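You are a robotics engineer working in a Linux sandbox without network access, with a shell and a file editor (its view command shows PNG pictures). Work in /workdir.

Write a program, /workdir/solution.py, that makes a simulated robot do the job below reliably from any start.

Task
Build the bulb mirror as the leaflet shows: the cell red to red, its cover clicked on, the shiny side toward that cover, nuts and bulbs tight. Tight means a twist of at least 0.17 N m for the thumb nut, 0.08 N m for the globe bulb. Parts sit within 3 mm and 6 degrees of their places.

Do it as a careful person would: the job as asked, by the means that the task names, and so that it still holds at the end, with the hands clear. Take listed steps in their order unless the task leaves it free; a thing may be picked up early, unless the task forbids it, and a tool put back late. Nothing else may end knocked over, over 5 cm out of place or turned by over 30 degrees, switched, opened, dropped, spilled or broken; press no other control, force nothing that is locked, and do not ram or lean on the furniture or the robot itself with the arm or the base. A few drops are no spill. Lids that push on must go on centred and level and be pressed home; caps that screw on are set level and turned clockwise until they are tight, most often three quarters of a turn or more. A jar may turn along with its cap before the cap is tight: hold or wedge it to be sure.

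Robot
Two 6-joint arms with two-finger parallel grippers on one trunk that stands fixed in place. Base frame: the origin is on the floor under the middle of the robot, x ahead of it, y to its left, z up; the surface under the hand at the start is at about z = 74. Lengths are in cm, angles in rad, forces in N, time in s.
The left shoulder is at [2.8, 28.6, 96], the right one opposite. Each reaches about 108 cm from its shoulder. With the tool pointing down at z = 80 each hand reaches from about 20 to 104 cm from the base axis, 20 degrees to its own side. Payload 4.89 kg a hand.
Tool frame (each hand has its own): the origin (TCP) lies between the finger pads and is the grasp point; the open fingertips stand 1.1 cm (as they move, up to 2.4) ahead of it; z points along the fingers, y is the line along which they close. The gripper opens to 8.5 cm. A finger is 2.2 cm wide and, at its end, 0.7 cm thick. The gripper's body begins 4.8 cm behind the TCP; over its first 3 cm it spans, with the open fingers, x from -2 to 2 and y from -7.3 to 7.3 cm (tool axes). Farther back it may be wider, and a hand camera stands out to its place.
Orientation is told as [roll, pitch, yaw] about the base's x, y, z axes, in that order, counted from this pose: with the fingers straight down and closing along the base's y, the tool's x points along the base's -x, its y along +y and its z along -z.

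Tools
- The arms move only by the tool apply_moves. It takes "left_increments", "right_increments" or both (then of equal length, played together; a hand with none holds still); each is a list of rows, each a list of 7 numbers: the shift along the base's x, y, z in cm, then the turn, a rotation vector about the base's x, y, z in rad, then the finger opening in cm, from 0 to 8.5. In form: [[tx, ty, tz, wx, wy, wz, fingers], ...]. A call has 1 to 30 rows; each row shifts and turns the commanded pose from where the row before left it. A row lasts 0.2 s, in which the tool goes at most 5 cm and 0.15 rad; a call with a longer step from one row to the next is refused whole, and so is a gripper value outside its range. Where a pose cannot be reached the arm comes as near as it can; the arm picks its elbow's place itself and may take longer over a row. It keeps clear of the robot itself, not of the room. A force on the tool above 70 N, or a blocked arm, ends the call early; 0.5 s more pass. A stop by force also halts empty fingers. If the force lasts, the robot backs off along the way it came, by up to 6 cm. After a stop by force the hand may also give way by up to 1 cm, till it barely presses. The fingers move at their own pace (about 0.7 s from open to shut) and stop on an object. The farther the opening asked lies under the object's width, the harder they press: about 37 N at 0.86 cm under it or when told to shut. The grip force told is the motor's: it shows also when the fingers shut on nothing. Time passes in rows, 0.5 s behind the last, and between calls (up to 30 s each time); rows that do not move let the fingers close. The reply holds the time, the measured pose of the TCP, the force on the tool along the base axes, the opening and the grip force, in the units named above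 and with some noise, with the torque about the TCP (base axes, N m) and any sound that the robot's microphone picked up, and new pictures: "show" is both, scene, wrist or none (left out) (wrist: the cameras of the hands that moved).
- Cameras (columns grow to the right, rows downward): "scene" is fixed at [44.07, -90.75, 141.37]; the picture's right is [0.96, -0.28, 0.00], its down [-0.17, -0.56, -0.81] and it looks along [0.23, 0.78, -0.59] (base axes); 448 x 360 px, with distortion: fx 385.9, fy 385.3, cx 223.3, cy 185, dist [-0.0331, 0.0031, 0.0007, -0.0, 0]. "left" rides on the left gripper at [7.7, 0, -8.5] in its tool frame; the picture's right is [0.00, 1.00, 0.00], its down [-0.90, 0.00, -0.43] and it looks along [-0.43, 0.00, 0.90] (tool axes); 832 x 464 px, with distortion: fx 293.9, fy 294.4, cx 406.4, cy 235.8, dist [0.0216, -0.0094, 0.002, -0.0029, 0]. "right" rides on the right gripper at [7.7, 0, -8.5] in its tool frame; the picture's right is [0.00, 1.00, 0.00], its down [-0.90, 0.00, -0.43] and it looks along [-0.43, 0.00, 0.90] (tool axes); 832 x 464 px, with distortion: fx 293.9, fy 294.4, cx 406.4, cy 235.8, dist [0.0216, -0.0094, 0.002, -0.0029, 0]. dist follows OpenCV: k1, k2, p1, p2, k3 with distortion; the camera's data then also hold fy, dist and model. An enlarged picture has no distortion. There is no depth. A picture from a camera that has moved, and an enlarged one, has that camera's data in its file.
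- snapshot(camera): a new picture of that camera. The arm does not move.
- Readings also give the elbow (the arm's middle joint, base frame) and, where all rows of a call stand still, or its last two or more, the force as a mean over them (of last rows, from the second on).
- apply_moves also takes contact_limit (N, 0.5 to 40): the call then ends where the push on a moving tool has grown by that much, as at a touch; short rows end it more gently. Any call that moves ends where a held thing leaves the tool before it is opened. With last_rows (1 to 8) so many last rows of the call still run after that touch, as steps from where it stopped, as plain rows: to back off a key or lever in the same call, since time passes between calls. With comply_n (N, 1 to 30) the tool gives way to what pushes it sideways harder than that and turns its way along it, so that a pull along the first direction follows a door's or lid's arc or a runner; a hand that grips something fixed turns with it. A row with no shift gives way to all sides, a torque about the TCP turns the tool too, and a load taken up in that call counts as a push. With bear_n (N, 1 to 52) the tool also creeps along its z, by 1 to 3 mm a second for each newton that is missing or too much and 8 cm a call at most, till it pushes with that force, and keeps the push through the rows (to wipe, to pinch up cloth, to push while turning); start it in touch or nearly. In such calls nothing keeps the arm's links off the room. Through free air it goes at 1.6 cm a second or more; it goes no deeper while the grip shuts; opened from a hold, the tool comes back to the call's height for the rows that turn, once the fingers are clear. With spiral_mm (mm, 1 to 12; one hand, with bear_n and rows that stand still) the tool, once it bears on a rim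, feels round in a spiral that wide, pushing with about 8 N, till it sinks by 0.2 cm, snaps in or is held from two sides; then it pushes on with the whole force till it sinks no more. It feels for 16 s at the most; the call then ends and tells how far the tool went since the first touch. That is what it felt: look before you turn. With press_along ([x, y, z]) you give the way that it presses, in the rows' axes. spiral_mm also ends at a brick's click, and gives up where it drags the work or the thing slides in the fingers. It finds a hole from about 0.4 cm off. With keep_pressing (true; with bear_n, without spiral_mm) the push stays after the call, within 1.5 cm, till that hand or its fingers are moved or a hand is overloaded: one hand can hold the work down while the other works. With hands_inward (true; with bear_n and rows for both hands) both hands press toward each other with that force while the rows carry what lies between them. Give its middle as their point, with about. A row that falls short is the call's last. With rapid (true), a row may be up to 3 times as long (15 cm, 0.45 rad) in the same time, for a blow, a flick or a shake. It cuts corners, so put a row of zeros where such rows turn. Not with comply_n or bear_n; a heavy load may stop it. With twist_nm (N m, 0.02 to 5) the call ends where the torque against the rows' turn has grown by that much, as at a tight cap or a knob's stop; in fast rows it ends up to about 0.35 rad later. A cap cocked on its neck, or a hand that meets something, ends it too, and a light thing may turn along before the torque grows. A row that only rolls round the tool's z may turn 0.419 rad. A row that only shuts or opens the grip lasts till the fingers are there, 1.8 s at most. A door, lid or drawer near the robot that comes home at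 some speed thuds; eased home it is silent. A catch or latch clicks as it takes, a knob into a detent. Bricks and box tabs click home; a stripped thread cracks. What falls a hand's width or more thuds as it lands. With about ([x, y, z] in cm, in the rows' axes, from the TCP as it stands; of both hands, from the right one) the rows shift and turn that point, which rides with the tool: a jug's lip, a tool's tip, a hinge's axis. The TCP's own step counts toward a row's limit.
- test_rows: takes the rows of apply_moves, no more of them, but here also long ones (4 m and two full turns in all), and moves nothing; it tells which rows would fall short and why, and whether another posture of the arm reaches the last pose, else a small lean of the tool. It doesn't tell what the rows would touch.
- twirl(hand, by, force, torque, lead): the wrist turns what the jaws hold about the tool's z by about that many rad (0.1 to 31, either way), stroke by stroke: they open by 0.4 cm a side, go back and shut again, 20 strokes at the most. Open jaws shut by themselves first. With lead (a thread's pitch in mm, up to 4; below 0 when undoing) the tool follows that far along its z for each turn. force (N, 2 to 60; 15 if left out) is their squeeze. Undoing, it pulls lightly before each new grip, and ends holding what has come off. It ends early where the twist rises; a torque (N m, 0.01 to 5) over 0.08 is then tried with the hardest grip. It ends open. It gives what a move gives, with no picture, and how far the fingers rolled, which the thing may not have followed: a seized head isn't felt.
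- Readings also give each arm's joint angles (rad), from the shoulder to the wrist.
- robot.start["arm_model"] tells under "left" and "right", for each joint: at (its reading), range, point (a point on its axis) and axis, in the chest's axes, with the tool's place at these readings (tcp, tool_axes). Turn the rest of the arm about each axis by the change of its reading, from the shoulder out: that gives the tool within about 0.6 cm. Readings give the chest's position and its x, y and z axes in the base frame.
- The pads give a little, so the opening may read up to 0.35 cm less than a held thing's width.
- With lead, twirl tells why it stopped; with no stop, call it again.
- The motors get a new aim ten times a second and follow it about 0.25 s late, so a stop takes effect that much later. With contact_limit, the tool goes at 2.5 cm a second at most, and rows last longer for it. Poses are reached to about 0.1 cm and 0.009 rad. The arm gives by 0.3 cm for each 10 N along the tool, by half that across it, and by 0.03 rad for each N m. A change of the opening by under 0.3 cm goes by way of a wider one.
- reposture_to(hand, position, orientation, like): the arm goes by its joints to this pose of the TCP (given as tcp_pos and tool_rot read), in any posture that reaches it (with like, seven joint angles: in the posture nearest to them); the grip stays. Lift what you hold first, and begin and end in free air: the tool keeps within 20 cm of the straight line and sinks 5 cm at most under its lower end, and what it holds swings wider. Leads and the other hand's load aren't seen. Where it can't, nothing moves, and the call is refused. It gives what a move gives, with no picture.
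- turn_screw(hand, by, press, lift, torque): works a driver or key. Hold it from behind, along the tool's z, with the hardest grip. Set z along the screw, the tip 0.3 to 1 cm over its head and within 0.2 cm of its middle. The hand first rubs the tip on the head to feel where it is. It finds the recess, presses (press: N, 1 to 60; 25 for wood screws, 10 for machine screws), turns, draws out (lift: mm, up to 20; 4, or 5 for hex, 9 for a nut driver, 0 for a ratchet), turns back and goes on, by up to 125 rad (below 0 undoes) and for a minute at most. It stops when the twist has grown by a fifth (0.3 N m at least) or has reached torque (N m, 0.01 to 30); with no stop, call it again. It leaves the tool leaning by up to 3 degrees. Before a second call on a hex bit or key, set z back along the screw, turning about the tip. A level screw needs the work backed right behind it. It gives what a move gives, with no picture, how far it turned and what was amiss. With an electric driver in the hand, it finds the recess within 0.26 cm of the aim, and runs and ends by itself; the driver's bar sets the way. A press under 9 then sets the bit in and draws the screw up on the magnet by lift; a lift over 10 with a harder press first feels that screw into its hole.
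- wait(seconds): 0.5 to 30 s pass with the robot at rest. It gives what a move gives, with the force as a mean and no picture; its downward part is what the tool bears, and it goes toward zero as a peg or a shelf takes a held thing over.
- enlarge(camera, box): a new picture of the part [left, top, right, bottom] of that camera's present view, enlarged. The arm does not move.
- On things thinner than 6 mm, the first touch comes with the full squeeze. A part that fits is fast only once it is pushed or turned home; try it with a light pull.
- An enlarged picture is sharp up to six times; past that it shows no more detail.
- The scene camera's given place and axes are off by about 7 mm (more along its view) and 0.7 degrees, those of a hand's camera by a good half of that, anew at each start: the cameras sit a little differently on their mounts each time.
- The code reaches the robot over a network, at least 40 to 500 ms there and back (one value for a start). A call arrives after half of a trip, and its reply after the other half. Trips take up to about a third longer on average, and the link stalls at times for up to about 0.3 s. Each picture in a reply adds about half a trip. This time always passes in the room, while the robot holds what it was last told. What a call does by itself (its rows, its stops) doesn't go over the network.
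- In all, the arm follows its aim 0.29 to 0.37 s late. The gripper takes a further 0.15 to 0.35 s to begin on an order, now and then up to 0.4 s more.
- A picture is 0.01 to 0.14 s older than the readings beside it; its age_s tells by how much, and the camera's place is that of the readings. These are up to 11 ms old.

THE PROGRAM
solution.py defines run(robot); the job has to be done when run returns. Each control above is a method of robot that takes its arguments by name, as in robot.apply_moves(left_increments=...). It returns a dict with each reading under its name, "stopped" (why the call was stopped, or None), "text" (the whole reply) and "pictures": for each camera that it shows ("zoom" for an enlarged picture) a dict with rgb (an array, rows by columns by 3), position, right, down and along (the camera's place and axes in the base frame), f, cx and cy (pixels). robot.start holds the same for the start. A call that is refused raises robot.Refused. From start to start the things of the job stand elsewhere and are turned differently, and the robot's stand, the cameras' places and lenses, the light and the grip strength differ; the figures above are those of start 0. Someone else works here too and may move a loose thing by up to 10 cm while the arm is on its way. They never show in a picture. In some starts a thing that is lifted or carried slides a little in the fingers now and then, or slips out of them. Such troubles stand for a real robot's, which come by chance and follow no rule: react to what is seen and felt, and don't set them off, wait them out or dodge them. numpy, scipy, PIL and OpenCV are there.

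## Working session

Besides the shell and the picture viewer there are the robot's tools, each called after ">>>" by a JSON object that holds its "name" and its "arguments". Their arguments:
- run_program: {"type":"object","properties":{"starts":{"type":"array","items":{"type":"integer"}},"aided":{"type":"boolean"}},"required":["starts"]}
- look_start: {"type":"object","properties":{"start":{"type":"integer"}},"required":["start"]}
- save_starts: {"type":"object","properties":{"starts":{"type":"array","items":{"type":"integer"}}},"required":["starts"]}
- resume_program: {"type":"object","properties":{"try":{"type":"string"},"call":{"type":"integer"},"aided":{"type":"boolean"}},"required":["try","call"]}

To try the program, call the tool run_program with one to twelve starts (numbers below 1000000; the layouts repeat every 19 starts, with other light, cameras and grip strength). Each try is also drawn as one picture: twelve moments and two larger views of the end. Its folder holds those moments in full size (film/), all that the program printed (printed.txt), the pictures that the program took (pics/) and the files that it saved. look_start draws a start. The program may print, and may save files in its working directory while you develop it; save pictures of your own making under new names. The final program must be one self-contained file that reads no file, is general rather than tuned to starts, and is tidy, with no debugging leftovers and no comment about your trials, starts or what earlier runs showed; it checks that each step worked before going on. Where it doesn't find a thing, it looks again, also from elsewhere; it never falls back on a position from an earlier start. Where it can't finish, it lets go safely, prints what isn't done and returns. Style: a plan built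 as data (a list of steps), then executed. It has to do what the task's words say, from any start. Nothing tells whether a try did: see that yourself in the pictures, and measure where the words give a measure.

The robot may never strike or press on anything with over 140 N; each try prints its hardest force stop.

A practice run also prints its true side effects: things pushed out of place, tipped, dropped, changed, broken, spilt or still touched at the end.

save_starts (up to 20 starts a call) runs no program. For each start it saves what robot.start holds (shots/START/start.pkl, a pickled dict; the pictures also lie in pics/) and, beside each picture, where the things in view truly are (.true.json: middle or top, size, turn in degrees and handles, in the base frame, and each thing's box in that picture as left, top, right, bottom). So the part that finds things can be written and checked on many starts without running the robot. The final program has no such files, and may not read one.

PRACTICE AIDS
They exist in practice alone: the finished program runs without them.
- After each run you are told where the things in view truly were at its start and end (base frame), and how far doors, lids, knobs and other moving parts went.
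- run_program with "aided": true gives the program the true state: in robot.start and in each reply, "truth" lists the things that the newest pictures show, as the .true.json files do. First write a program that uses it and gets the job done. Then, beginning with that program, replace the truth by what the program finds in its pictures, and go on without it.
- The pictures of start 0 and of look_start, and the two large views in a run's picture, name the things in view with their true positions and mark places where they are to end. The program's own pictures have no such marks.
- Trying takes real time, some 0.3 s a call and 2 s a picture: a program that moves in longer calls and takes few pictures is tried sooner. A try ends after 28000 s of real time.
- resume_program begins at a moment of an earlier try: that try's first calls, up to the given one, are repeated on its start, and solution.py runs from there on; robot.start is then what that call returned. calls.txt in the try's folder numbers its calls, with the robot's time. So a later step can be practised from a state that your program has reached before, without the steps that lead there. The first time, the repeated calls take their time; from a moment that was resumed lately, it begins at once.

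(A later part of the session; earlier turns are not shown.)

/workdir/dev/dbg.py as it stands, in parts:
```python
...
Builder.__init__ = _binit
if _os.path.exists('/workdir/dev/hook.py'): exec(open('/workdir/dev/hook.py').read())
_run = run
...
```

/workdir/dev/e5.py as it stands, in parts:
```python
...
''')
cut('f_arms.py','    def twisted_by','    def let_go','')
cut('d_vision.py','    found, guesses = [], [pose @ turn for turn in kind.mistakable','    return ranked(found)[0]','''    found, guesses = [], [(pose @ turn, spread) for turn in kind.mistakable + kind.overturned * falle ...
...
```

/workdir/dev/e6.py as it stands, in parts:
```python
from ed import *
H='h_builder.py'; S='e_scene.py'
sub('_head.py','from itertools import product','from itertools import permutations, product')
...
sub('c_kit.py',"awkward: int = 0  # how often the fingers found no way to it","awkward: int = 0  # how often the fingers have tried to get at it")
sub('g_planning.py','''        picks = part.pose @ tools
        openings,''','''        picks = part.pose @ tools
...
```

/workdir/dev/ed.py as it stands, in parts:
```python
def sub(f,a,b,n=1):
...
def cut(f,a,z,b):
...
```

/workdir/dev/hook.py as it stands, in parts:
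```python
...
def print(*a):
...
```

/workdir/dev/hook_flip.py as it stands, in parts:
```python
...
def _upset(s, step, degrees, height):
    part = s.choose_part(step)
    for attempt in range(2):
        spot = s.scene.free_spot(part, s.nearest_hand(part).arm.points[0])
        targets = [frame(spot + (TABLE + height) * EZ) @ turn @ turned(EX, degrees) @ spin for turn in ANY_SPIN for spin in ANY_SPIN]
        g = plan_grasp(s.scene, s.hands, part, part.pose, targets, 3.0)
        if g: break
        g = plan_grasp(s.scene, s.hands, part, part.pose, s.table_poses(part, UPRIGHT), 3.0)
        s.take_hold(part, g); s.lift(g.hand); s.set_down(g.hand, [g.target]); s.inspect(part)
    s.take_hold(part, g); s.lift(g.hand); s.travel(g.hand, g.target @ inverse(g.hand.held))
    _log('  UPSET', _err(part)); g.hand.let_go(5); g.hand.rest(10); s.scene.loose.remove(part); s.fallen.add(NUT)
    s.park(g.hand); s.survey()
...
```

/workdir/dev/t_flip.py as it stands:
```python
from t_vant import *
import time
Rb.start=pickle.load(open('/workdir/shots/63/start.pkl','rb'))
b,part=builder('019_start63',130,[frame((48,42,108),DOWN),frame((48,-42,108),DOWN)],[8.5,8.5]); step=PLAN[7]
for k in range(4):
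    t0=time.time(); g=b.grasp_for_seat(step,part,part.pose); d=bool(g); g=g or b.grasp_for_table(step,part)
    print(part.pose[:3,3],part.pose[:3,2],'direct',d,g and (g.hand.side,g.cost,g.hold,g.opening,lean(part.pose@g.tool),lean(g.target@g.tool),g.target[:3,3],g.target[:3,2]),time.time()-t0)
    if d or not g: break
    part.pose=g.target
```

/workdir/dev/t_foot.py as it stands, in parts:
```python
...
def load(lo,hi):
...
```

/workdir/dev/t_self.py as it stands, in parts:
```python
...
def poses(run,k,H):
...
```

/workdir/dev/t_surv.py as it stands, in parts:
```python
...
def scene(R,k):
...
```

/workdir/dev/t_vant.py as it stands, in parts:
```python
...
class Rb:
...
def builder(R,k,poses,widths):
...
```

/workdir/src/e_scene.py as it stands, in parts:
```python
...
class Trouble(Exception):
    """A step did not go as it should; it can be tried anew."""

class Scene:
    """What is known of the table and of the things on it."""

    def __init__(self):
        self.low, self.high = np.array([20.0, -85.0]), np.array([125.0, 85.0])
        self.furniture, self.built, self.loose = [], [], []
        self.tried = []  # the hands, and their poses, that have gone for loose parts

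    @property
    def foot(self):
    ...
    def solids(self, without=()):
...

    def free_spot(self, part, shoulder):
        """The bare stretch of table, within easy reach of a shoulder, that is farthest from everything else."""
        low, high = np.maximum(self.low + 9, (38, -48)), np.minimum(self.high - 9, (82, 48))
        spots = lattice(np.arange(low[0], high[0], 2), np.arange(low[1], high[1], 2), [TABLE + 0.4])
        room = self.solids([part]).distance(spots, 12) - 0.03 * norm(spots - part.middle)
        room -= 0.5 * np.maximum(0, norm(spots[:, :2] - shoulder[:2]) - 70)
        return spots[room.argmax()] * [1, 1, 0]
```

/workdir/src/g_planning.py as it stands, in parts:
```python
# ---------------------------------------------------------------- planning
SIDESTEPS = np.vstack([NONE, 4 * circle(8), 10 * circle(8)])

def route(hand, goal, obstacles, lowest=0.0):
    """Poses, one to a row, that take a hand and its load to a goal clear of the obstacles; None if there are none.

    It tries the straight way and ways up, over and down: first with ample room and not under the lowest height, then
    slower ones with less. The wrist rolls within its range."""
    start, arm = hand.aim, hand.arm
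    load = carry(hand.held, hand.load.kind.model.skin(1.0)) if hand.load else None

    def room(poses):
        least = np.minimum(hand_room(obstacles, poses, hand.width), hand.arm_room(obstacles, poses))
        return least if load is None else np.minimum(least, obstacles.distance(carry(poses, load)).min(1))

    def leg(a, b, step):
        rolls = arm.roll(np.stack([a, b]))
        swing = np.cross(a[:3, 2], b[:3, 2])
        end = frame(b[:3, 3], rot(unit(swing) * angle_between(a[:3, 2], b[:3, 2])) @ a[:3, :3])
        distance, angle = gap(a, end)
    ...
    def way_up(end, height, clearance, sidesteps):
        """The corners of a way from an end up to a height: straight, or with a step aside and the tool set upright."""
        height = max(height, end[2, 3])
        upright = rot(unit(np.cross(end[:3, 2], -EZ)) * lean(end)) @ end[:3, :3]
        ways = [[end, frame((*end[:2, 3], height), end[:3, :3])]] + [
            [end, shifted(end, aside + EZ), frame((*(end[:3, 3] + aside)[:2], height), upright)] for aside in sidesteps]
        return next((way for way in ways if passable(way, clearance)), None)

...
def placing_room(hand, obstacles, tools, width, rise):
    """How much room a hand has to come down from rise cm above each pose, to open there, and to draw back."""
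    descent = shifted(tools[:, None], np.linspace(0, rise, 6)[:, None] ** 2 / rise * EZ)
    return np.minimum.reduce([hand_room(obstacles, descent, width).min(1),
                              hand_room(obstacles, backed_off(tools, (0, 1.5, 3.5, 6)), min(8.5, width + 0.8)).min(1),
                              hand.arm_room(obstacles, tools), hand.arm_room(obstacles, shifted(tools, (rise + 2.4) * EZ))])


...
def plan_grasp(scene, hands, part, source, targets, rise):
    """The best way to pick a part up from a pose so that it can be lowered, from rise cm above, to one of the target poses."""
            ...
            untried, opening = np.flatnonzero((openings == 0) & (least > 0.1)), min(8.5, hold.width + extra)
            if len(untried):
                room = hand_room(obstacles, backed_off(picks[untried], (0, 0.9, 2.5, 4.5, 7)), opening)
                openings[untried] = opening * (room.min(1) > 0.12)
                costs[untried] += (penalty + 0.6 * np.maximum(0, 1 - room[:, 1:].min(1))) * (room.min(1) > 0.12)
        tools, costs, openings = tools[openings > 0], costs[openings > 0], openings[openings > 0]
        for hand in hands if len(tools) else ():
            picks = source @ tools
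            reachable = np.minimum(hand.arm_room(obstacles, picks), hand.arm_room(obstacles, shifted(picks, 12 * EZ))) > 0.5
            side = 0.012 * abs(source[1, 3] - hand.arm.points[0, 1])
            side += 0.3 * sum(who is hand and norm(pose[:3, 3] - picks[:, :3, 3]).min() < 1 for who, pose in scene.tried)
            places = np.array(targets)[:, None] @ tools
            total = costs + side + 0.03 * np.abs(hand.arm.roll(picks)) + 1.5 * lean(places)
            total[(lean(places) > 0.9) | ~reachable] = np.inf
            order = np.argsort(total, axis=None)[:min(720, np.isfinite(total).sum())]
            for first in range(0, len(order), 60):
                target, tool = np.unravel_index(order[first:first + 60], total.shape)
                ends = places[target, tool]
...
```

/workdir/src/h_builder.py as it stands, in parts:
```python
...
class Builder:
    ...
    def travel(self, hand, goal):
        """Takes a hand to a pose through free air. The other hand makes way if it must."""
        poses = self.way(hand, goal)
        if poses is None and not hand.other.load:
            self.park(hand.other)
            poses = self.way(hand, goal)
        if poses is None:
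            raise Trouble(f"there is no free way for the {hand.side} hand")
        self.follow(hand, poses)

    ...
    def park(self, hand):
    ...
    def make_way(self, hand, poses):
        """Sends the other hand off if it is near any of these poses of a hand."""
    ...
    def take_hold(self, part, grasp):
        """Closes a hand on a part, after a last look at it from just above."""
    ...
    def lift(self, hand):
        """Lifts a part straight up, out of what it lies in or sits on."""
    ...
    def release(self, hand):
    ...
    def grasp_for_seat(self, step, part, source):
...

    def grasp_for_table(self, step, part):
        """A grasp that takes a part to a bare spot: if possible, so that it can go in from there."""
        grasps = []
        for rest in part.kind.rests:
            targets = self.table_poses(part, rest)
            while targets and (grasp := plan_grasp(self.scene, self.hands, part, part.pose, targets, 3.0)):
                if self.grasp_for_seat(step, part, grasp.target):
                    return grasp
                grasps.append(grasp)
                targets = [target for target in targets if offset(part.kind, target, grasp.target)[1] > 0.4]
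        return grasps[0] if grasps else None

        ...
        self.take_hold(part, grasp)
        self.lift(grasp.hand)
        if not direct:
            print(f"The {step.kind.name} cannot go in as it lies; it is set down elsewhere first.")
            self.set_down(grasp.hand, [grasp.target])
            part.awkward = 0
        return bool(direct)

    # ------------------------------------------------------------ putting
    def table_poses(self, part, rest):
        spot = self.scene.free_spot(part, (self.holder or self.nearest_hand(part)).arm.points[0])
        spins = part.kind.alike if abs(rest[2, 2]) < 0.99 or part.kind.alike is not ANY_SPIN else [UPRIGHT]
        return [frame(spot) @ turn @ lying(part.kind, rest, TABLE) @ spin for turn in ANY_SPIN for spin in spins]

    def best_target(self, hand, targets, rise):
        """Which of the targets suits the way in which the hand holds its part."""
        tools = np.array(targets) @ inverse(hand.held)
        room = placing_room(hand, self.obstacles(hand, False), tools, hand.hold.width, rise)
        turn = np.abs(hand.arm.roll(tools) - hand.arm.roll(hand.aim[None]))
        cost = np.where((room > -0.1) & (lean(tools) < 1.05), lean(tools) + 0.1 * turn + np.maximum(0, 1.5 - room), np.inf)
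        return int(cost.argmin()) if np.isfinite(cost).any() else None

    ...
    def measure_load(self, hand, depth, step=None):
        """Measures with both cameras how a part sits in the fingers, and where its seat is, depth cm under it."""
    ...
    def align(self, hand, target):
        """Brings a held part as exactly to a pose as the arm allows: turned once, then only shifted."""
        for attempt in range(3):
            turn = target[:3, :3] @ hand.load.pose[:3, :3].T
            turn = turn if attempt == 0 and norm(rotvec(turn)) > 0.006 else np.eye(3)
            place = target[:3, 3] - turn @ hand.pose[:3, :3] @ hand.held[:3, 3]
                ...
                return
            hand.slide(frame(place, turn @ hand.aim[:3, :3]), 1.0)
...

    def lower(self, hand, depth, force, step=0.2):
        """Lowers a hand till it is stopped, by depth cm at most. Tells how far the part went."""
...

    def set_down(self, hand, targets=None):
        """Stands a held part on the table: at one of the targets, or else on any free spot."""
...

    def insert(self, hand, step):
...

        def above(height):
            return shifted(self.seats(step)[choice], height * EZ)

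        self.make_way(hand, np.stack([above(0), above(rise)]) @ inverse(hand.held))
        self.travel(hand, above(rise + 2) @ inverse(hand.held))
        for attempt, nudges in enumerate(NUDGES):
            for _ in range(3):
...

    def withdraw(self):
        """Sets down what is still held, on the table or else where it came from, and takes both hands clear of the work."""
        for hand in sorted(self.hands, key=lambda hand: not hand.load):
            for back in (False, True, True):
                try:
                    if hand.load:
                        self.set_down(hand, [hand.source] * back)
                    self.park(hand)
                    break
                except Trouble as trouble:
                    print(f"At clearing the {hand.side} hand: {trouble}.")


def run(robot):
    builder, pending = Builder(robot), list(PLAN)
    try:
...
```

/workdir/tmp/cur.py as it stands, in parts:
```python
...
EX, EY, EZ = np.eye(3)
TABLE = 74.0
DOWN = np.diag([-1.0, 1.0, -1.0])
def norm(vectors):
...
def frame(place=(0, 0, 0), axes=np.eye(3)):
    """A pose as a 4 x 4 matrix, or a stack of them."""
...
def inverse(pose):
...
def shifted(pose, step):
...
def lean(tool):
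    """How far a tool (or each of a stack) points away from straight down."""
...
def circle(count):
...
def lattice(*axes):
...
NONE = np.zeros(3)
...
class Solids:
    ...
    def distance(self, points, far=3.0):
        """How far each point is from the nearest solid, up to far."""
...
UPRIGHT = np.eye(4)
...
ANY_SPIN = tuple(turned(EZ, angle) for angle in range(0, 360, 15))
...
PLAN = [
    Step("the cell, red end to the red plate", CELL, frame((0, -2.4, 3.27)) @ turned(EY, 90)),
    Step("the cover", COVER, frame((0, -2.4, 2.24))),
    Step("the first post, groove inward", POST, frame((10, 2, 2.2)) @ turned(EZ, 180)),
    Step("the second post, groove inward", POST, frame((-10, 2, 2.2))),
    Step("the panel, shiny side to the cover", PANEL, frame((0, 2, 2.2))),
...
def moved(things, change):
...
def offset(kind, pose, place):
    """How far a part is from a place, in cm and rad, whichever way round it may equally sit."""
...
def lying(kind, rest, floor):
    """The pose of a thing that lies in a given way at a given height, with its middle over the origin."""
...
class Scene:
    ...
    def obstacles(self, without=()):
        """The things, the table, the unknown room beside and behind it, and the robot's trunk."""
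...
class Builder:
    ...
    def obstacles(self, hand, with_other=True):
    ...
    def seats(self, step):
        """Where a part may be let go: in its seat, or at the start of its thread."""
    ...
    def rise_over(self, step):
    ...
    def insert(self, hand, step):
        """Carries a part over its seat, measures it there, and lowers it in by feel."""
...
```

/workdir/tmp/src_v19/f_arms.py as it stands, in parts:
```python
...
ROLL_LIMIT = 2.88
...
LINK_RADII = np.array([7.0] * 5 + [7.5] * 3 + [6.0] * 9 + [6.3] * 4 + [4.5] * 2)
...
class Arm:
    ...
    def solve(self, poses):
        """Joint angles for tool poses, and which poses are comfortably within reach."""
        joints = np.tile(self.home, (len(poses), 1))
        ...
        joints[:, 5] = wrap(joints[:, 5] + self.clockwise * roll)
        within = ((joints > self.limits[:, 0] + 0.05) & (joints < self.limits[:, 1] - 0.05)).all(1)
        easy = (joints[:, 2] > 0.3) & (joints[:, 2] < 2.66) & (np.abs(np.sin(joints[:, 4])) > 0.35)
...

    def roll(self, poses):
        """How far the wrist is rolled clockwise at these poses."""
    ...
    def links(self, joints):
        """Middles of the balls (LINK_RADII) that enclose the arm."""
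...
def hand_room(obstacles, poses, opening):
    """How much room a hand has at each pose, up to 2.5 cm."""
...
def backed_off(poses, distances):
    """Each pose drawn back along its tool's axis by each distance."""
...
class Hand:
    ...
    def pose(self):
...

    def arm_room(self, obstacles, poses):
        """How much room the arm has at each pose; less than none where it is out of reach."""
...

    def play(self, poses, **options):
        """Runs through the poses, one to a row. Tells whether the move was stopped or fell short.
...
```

```bash
cd /workdir && cat > tmp/e.py <<'EOF'
import sys; sys.path.insert(0,'/workdir/dev')
from ed import *
sub('f_arms.py','"""Joint angles for tool poses, and which poses are comfortably within reach."""','"""Joint angles for tool poses, and the slack that is left (rad) till a joint nears its limit or the arm its full stretch."""')
cut('f_arms.py','        within = ((joints','    def roll(self, poses):','''        slack = np.c_[joints - self.limits[:, 0] - 0.05, self.limits[:, 1] - 0.05 - joints, joints[:, 2] - 0.3, 2.66 - joints[:, 2],
                      np.abs(np.sin(joints[:, 4])) - 0.35, ROLL_LIMIT + 0.1 - np.abs(joints[:, 5])].min(1)
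        return joints, np.where(norm(miss) < 0.05, slack, np.minimum(slack, 0) - 0.2 * norm(miss))

''')
cut('f_arms.py','    def arm_room(self','    def play(self','''    def arm_room(self, obstacles, poses, least_slack=0.0):
        """How much room the arm has at each pose; less than none where it is out of reach."""
        joints, slack = self.arm.solve(poses.reshape(-1, 4, 4))
        room = (obstacles.distance(self.arm.links(joints), 12) - LINK_RADII)[:, 3:].min(1)
        return np.where(slack > least_slack, room, -9).reshape(poses.shape[:-2])

''')
sub('g_planning.py','''    def room(poses):
        least = np.minimum(hand_room(obstacles, poses, hand.width), hand.arm_room(obstacles, poses))''','''    slack = min(0, arm.solve(start[None])[1][0] - 0.03)

    def room(poses):
        least = np.minimum(hand_room(obstacles, poses, hand.width), hand.arm_room(obstacles, poses, slack))''')
sub('g_planning.py','''if hand.load else None

    slack''','''if hand.load else None
    slack''')
sub('g_planning.py','SIDESTEPS = np.vstack([NONE, 4 * circle(8), 10 * circle(8)])','SIDESTEPS = np.vstack([NONE, 4 * circle(8), 10 * circle(8), 20 * circle(8)])')
sub('g_planning.py','''straight, or with a step aside and the tool set upright."""''','''straight, or with a step aside, which may set the tool upright."""''')
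sub('g_planning.py','''            [end, shifted(end, aside + EZ), frame((*(end[:3, 3] + aside)[:2], height), upright)] for aside in sidesteps]''','''            [end, shifted(end, aside + EZ), frame((*(end[:3, 3] + aside)[:2], height), axes)]
            for aside in sidesteps for axes in (upright, end[:3, :3])[:1 + (lean(end) > 0.1)]]''')
sub('g_planning.py','''                              hand.arm_room(obstacles, tools), hand.arm_room(obstacles, shifted(tools, (rise + 2.4) * EZ))])''','''                              hand.arm_room(obstacles, backed_off(tools, (0, 6))).min(1),
                              hand.arm_room(obstacles, shifted(tools, (rise + 2.4) * EZ))])''')
sub('g_planning.py','''            reachable = np.minimum(hand.arm_room(obstacles, picks), hand.arm_room(obstacles, shifted(picks, 12 * EZ))) > 0.5
''','''            reachable = np.minimum(hand.arm_room(obstacles, backed_off(picks, (0, 6.5))).min(1),
                                   hand.arm_room(obstacles, shifted(picks, 12 * EZ))) > 0.5
''')
EOF
python tmp/e.py; grep -n "solve(" src/*.py | cut -c1-150; cat > dev/t_g.py <<'EOF'
from t_vant import *
R='023_start13'
Rb.start=pickle.load(open(f'/workdir/runs/{R}/dump/start.pkl','rb'))
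b,part=builder(R,304,[frame((48,42,108),DOWN),frame((48,-42,108),DOWN)],[8.5,8.5]); step=PLAN[6]
for t in b.scene.things: print(t.kind.name,t.pose[:3,3],round(yaw(t.pose)))
O=b.scene.obstacles([part]); seat=b.seats(step)[0]; print(seat[:3,3])
for h in b.hands:
    g=plan_grasp(b.scene,[h],part,part.pose,b.seats(step),b.rise_over(step)+1.5); print(h.side,g and (g.cost,g.hold,lean(part.pose@g.tool),lean(g.target@g.tool)))
    for nm,p in (('pick',part.pose[:3,3]),('seat',seat[:3,3])):
        P=np.array([frame(p+2.8*EZ,(t[:3,:3]@DOWN)) for t in ANY_SPIN[::2]]); print(nm,h.arm_room(O,P).round(1),h.arm.solve(P)[1].round(2),hand_room(O,P,4).round(1))
EOF
cd dev; export OMP_NUM_THREADS=1 OPENBLAS_NUM_THREADS=1; python t_g.py
```

```text
src/d_vision.py:197:        step = np.linalg.solve(trusted @ slopes + np.diag(prior), trusted @ miss - prior * so_far)
src/f_arms.py:29:    def solve(self, poses):
src/f_arms.py:40:            step = np.linalg.solve(slopes @ slopes.swapaxes(1, 2) + 2 * np.eye(5), slopes @ miss[..., None])[..., 0]
src/f_arms.py:50:        return self.clockwise * self.solve(poses)[0][:, 5]
src/f_arms.py:123:        for middle, radius in zip(self.arm.links(self.arm.solve(pose[None])[0])[0], LINK_RADII):
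src/f_arms.py:129:        joints, slack = self.arm.solve(poses.reshape(-1, 4, 4))
src/g_planning.py:12:    slack = min(0, arm.solve(start[None])[1][0] - 0.03)
leaflet [76.52  8.59 74.  ] -90
bulb tray [ 58.77 -15.06  74.  ] -88
frame tray [59.25 41.98 74.  ] -84
foot [65.43 11.13 74.  ] 86
cover [ 54.95 -37.2   73.95] -10
panel [68.4  42.77 74.64] -83
post [62.29 35.33 74.53] -176
post [60.79 49.2  74.58] -175
light bar [52.17 20.11 74.55] -100
cell [52.16 -9.35 75.31] 96
bulb [45.63 -6.61 75.33] -5
bulb [ 52.45 -17.78  74.47] 0
bulb [ 43.77 -23.5   74.03] 0
nut [ 80.95 -29.36  73.98] 0
[64.09 21.24 89.6 ]
left (np.float64(3.6546805656510974), Hold(point=(0, 0, 0.75), across=1, width=2.45, depths=(0.35, 0.18), cost=1.0, aside=0.78), np.float64(0.7066624958417104), np.float64(0.6981317008001158))
pick [-9. -9. -9. -9. -9. -9. -9. -9. -9. -9. -9. -9.] [-2.11 -2.11 -2.11 -2.11 -2.11 -2.11 -2.11 -2.11 -2.11 -2.11 -2.11 -2.11] [0.5 0.5 0.5 0.5 0.5 0.5 0.5 0.5 0.5 0.5 0.5 0.5]
seat [ 4.5  4.5  4.5  4.5  4.5  4.5 -9.   4.5  4.5  4.5  4.5  4.5] [ 0.65  0.65  0.65  0.65  0.65  0.24 -0.04  0.49  0.65  0.65  0.65  0.65] [1.7 1.7 1.7 1.7 1.7 1.7 1.7 1.7 1.7 1.7 1.7 1.7]
right None
pick [ 4.5  4.5  4.5  4.5  4.5  4.5 -9.   4.5  4.5  4.5  4.5  4.5] [ 0.65  0.65  0.65  0.65  0.65  0.35 -0.15  0.37  0.65  0.65  0.65  0.65] [0.5 0.5 0.5 0.5 0.5 0.5 0.5 0.5 0.5 0.5 0.5 0.5]
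seat [-2. -2. -2. -2. -2. -2. -2. -9. -2. -2. -2. -2.] [ 0.34  0.34  0.34  0.34  0.34  0.34  0.34 -0.01  0.21  0.34  0.34  0.34] [1.7 1.7 1.7 1.7 1.7 1.7 1.7 1.7 1.7 1.7 1.7 1.7]
```

```bash
cd /workdir && grep -h -E "GRASP.*cost" runs/01[5-9]_*/log.txt | awk '{for(i=1;i<=NF;i++) if($i=="cost") c=$(i+1); if(c>1.6) print}' | cut -c1-80 | awk '{$1="";print}' | sort | head -40; grep -h -c -E "GRASP.*cost" runs/01[5-9]_*/log.txt | paste -sd+ | bc; grep -l "set down elsewhere" runs/01[5-9]_*/log.txt
```

```text
 bulb left cost 2.41 hold0 open 4.3 lean 0.42/0.87
 bulb right cost 2.03 hold0 open 4.3 lean 0.60/0.70
 bulb right cost 2.22 hold0 open 4.3 lean 0.42/0.87
 nut right cost 1.65 hold0 open 4.0 lean 0.35/0.35
 post right cost 2.01 hold1 open 3.9 lean 0.17/0.17
runs/015_start32/log.txt
runs/016_start22/log.txt
runs/017_start25/log.txt
runs/019_start63/log.txtbash: bc: command not found
```

```bash
cd /workdir && cat > tmp/e.py <<'EOF'
import sys; sys.path.insert(0,'/workdir/dev')
from ed import *
cut('e_scene.py','    def free_spot(self',None,'''    def free_spots(self, part, shoulders):
        """The bare stretches of table that are farthest from everything else: in easy reach of each shoulder, and of both."""
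        low, high = np.maximum(self.low + 9, (38, -48)), np.minimum(self.high - 9, (82, 48))
        spots = lattice(np.arange(low[0], high[0], 2), np.arange(low[1], high[1], 2), [TABLE + 0.4])
        room = self.solids([part]).distance(spots, 12) - 0.03 * norm(spots - part.middle)
        stretches = [np.maximum(0, norm(spots[:, :2] - shoulder[:2]) - 70) for shoulder in shoulders]
        best = [(room - 0.5 * stretch).argmax() for stretch in (*stretches, np.max(stretches, 0))]
        return sorted(spots[np.unique(best)] * [1, 1, 0], key=lambda spot: norm(spot - part.middle))


''')
sub('e_scene.py','''class Scene:
''','''class NoWay(Trouble):
    """A hand cannot get to where it should; it has not moved."""


class Scene:
''')
sub('h_builder.py','raise Trouble(f"there is no free way for the {hand.side} hand")','raise NoWay(f"there is no free way for the {hand.side} hand")')
cut('h_builder.py','    def grasp_for_table(self','    # ------------------------------------------------------------ putting','''    def detour(self, step, part):
        """The best grasp that takes a part to a bare spot; its cost includes that of going on from there."""
        grasps = []
        for rank, targets in enumerate(self.table_places(part)):
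            for _ in range(4):
                grasp = targets and plan_grasp(self.scene, self.hands, part, part.pose, targets, 3.0)
                if not grasp:
                    break
                onward = self.grasp_for_seat(step, part, grasp.target)
                grasp.cost += onward.cost + 1 if onward else 20 + rank
                grasps.append(grasp)
                targets = [target for target in targets if not onward and offset(part.kind, target, grasp.target)[1] > 0.5]
            if any(grasp.cost < 2.5 for grasp in grasps):
                break
        return min(grasps, key=lambda grasp: grasp.cost, default=None)

    def fetch(self, step, part):
        """Picks a part up in a way that suits its seat. Tells whether it could; if not, it moves it to a better place."""
        grasp = direct = self.grasp_for_seat(step, part, part.pose)
        if not direct or direct.cost > 2.5:
            grasp = min(filter(None, (direct, self.detour(step, part))), key=lambda grasp: grasp.cost, default=None)
        if not grasp:
            part.awkward += 1
            raise Trouble(f"the fingers cannot get at the {part.kind.name}")
        self.take_hold(part, grasp)
        self.lift(grasp.hand)
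        if grasp is not direct:
            print(f"The {step.kind.name} cannot go in as it lies; it is set down elsewhere first.")
            self.set_down(grasp.hand, [grasp.target])
            part.awkward = 0
        return grasp is direct

''')
cut('h_builder.py','    def table_poses(self','    def best_target','''    def table_places(self, part):
        """For each way in which a part can lie, and each bare spot, its poses there."""
        spots = self.scene.free_spots(part, [hand.arm.points[0] for hand in self.hands])
        for rest, spot in product(part.kind.rests, spots):
            spins = part.kind.alike if abs(rest[2, 2]) < 0.99 or part.kind.alike is not ANY_SPIN else [UPRIGHT]
            yield [frame(spot) @ turn @ lying(part.kind, rest, TABLE) @ spin for turn in ANY_SPIN for spin in spins]

''')
cut('h_builder.py','    def set_down(self','        def above(height):','''    def carry_over(self, hand, targets, rise):
        """Carries a held part to 2 cm more than rise above the target that suits its hold. Tells which; None if it cannot."""
        choice = self.best_target(hand, targets, rise)
        if choice is None:
            return None
        self.make_way(hand, shifted(targets[choice], np.outer((0, rise), EZ)) @ inverse(hand.held))
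        try:
            self.travel(hand, shifted(targets[choice], (rise + 2) * EZ) @ inverse(hand.held))
        except NoWay:
            return None
        return choice

    def set_down(self, hand, wanted=()):
        """Stands a held part on the table: at a wanted pose, on any bare spot, or else where it came from."""
        part = hand.load
        for targets in filter(None, (wanted, *self.table_places(part), [hand.source])):
            choice = self.carry_over(hand, targets, 2.0)
            if choice is not None:
                try:
                    self.measure_load(hand, 4)
                    self.align(hand, shifted(targets[choice], 3.0 * EZ))
                except Trouble:
                    if not hand.load:
                        raise
                self.lower(hand, 1.8, 4, 0.5)
                self.lower(hand, 2.5, 2.5, 0.12)
                return self.release(hand)
        raise Trouble(f"the {part.kind.name} cannot be set down as it is held")

    def insert(self, hand, step):
        """Carries a part over its seat, measures it there, and lowers it in by feel."""
        part, kind, rise = hand.load, step.kind, self.rise_over(step)
        choice = self.carry_over(hand, self.seats(step), rise)
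        if choice is None:
            self.set_down(hand)
            raise Trouble(f"the {kind.name} could not go in as it was held")

''')
sub('h_builder.py','''        self.make_way(hand, np.stack([above(0), above(rise)]) @ inverse(hand.held))
        self.travel(hand, above(rise + 2) @ inverse(hand.held))
        for attempt''','''        for attempt''')
cut('h_builder.py','    def withdraw(self):','def run(robot)','''    def withdraw(self):
        """Sets down what is still held, and takes both hands clear of the work."""
        for hand in sorted(self.hands, key=lambda hand: not hand.load):
            for _ in range(3):
                try:
                    if hand.load:
                        self.set_down(hand)
                    self.park(hand)
                    break
                except Trouble as trouble:
                    print(f"At clearing the {hand.side} hand: {trouble}.")


''')
EOF
python tmp/e.py; sed -i 's/spot = s.scene.free_spot(part, s.nearest_hand(part).arm.points\[0\])/spot = s.scene.free_spots(part, [h.arm.points[0] for h in s.hands])[attempt - 1]/; s/s.table_poses(part, UPRIGHT)/next(s.table_places(part))/' dev/hook_flip.py; sed -i 's/b.grasp_for_table/b.detour/' dev/t_flip.py; cat >> dev/t_g.py <<'EOF'
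t0=time.time(); g=b.detour(step,part); print(g.hand.side,g.cost,g.target[:3,3],time.time()-t0)
EOF
cd dev; export OMP_NUM_THREADS=1 OPENBLAS_NUM_THREADS=1; python t_g.py | tail -1 & python t_flip.py; wait
```

```text
right 1.9839345643889637 [54.  3. 74.] 28.52241587638855
Still running in the background as job /tmp/bash_jobs.1000/b880823a2f0a (pid 8219).
```

```bash
cat /tmp/bash_jobs.1000/b880823a2f0a/stdout | tail -30; cat /tmp/bash_jobs.1000/b880823a2f0a/stderr | tail; cd /workdir; wc -l src/*.py; nproc
```

```text
right 1.9839345643889637 [54.  3. 74.] 28.52241587638855
[61.52 -8.25 75.27] [ 0.01 -0.01 -1.  ] direct False ('right', np.float64(27.0726840591567), Hold(point=(0, 0, 0.8), across=1, width=2.45, depths=(0.45, 0.25), cost=0.0, aside=0.0), np.float64(3.95), np.float64(0.011274554903403355), np.float64(2.0000888986069337e-06), array([58.  , -6.  , 75.27]), array([ 0., -0., -1.])) 137.0407693386078
[58.   -6.   75.27] [ 0. -0. -1.] direct False ('right', np.float64(27.08845297826783), Hold(point=(0, 0, 0.8), across=1, width=2.45, depths=(0.45, 0.25), cost=0.0, aside=0.0), np.float64(3.95), np.float64(2.0000888986069337e-06), np.float64(2.0000888986069337e-06), array([58.  , -6.  , 75.27]), array([ 0., -0., -1.])) 144.13686633110046
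[58.   -6.   75.27] [ 0. -0. -1.] direct False ('right', np.float64(27.08845297826783), Hold(point=(0, 0, 0.8), across=1, width=2.45, depths=(0.45, 0.25), cost=0.0, aside=0.0), np.float64(3.95), np.float64(2.0000888986069337e-06), np.float64(2.0000888986069337e-06), array([58.  , -6.  , 75.27]), array([ 0., -0., -1.])) 150.00024962425232
[58.   -6.   75.27] [ 0. -0. -1.] direct False ('right', np.float64(27.08845297826784), Hold(point=(0, 0, 0.8), across=1, width=2.45, depths=(0.45, 0.25), cost=0.0, aside=0.0), np.float64(3.95), np.float64(2.0000888986069337e-06), np.float64(2.0000888986069337e-06), array([58.  , -6.  , 75.27]), array([ 0., -0., -1.])) 149.3361885547638
    15 src/_head.py
    86 src/a_geometry.py
   320 src/b_models.py
   133 src/c_kit.py
   398 src/d_vision.py
   140 src/e_scene.py
   243 src/f_arms.py
   162 src/g_planning.py
   691 src/h_builder.py
  2188 total
2
```

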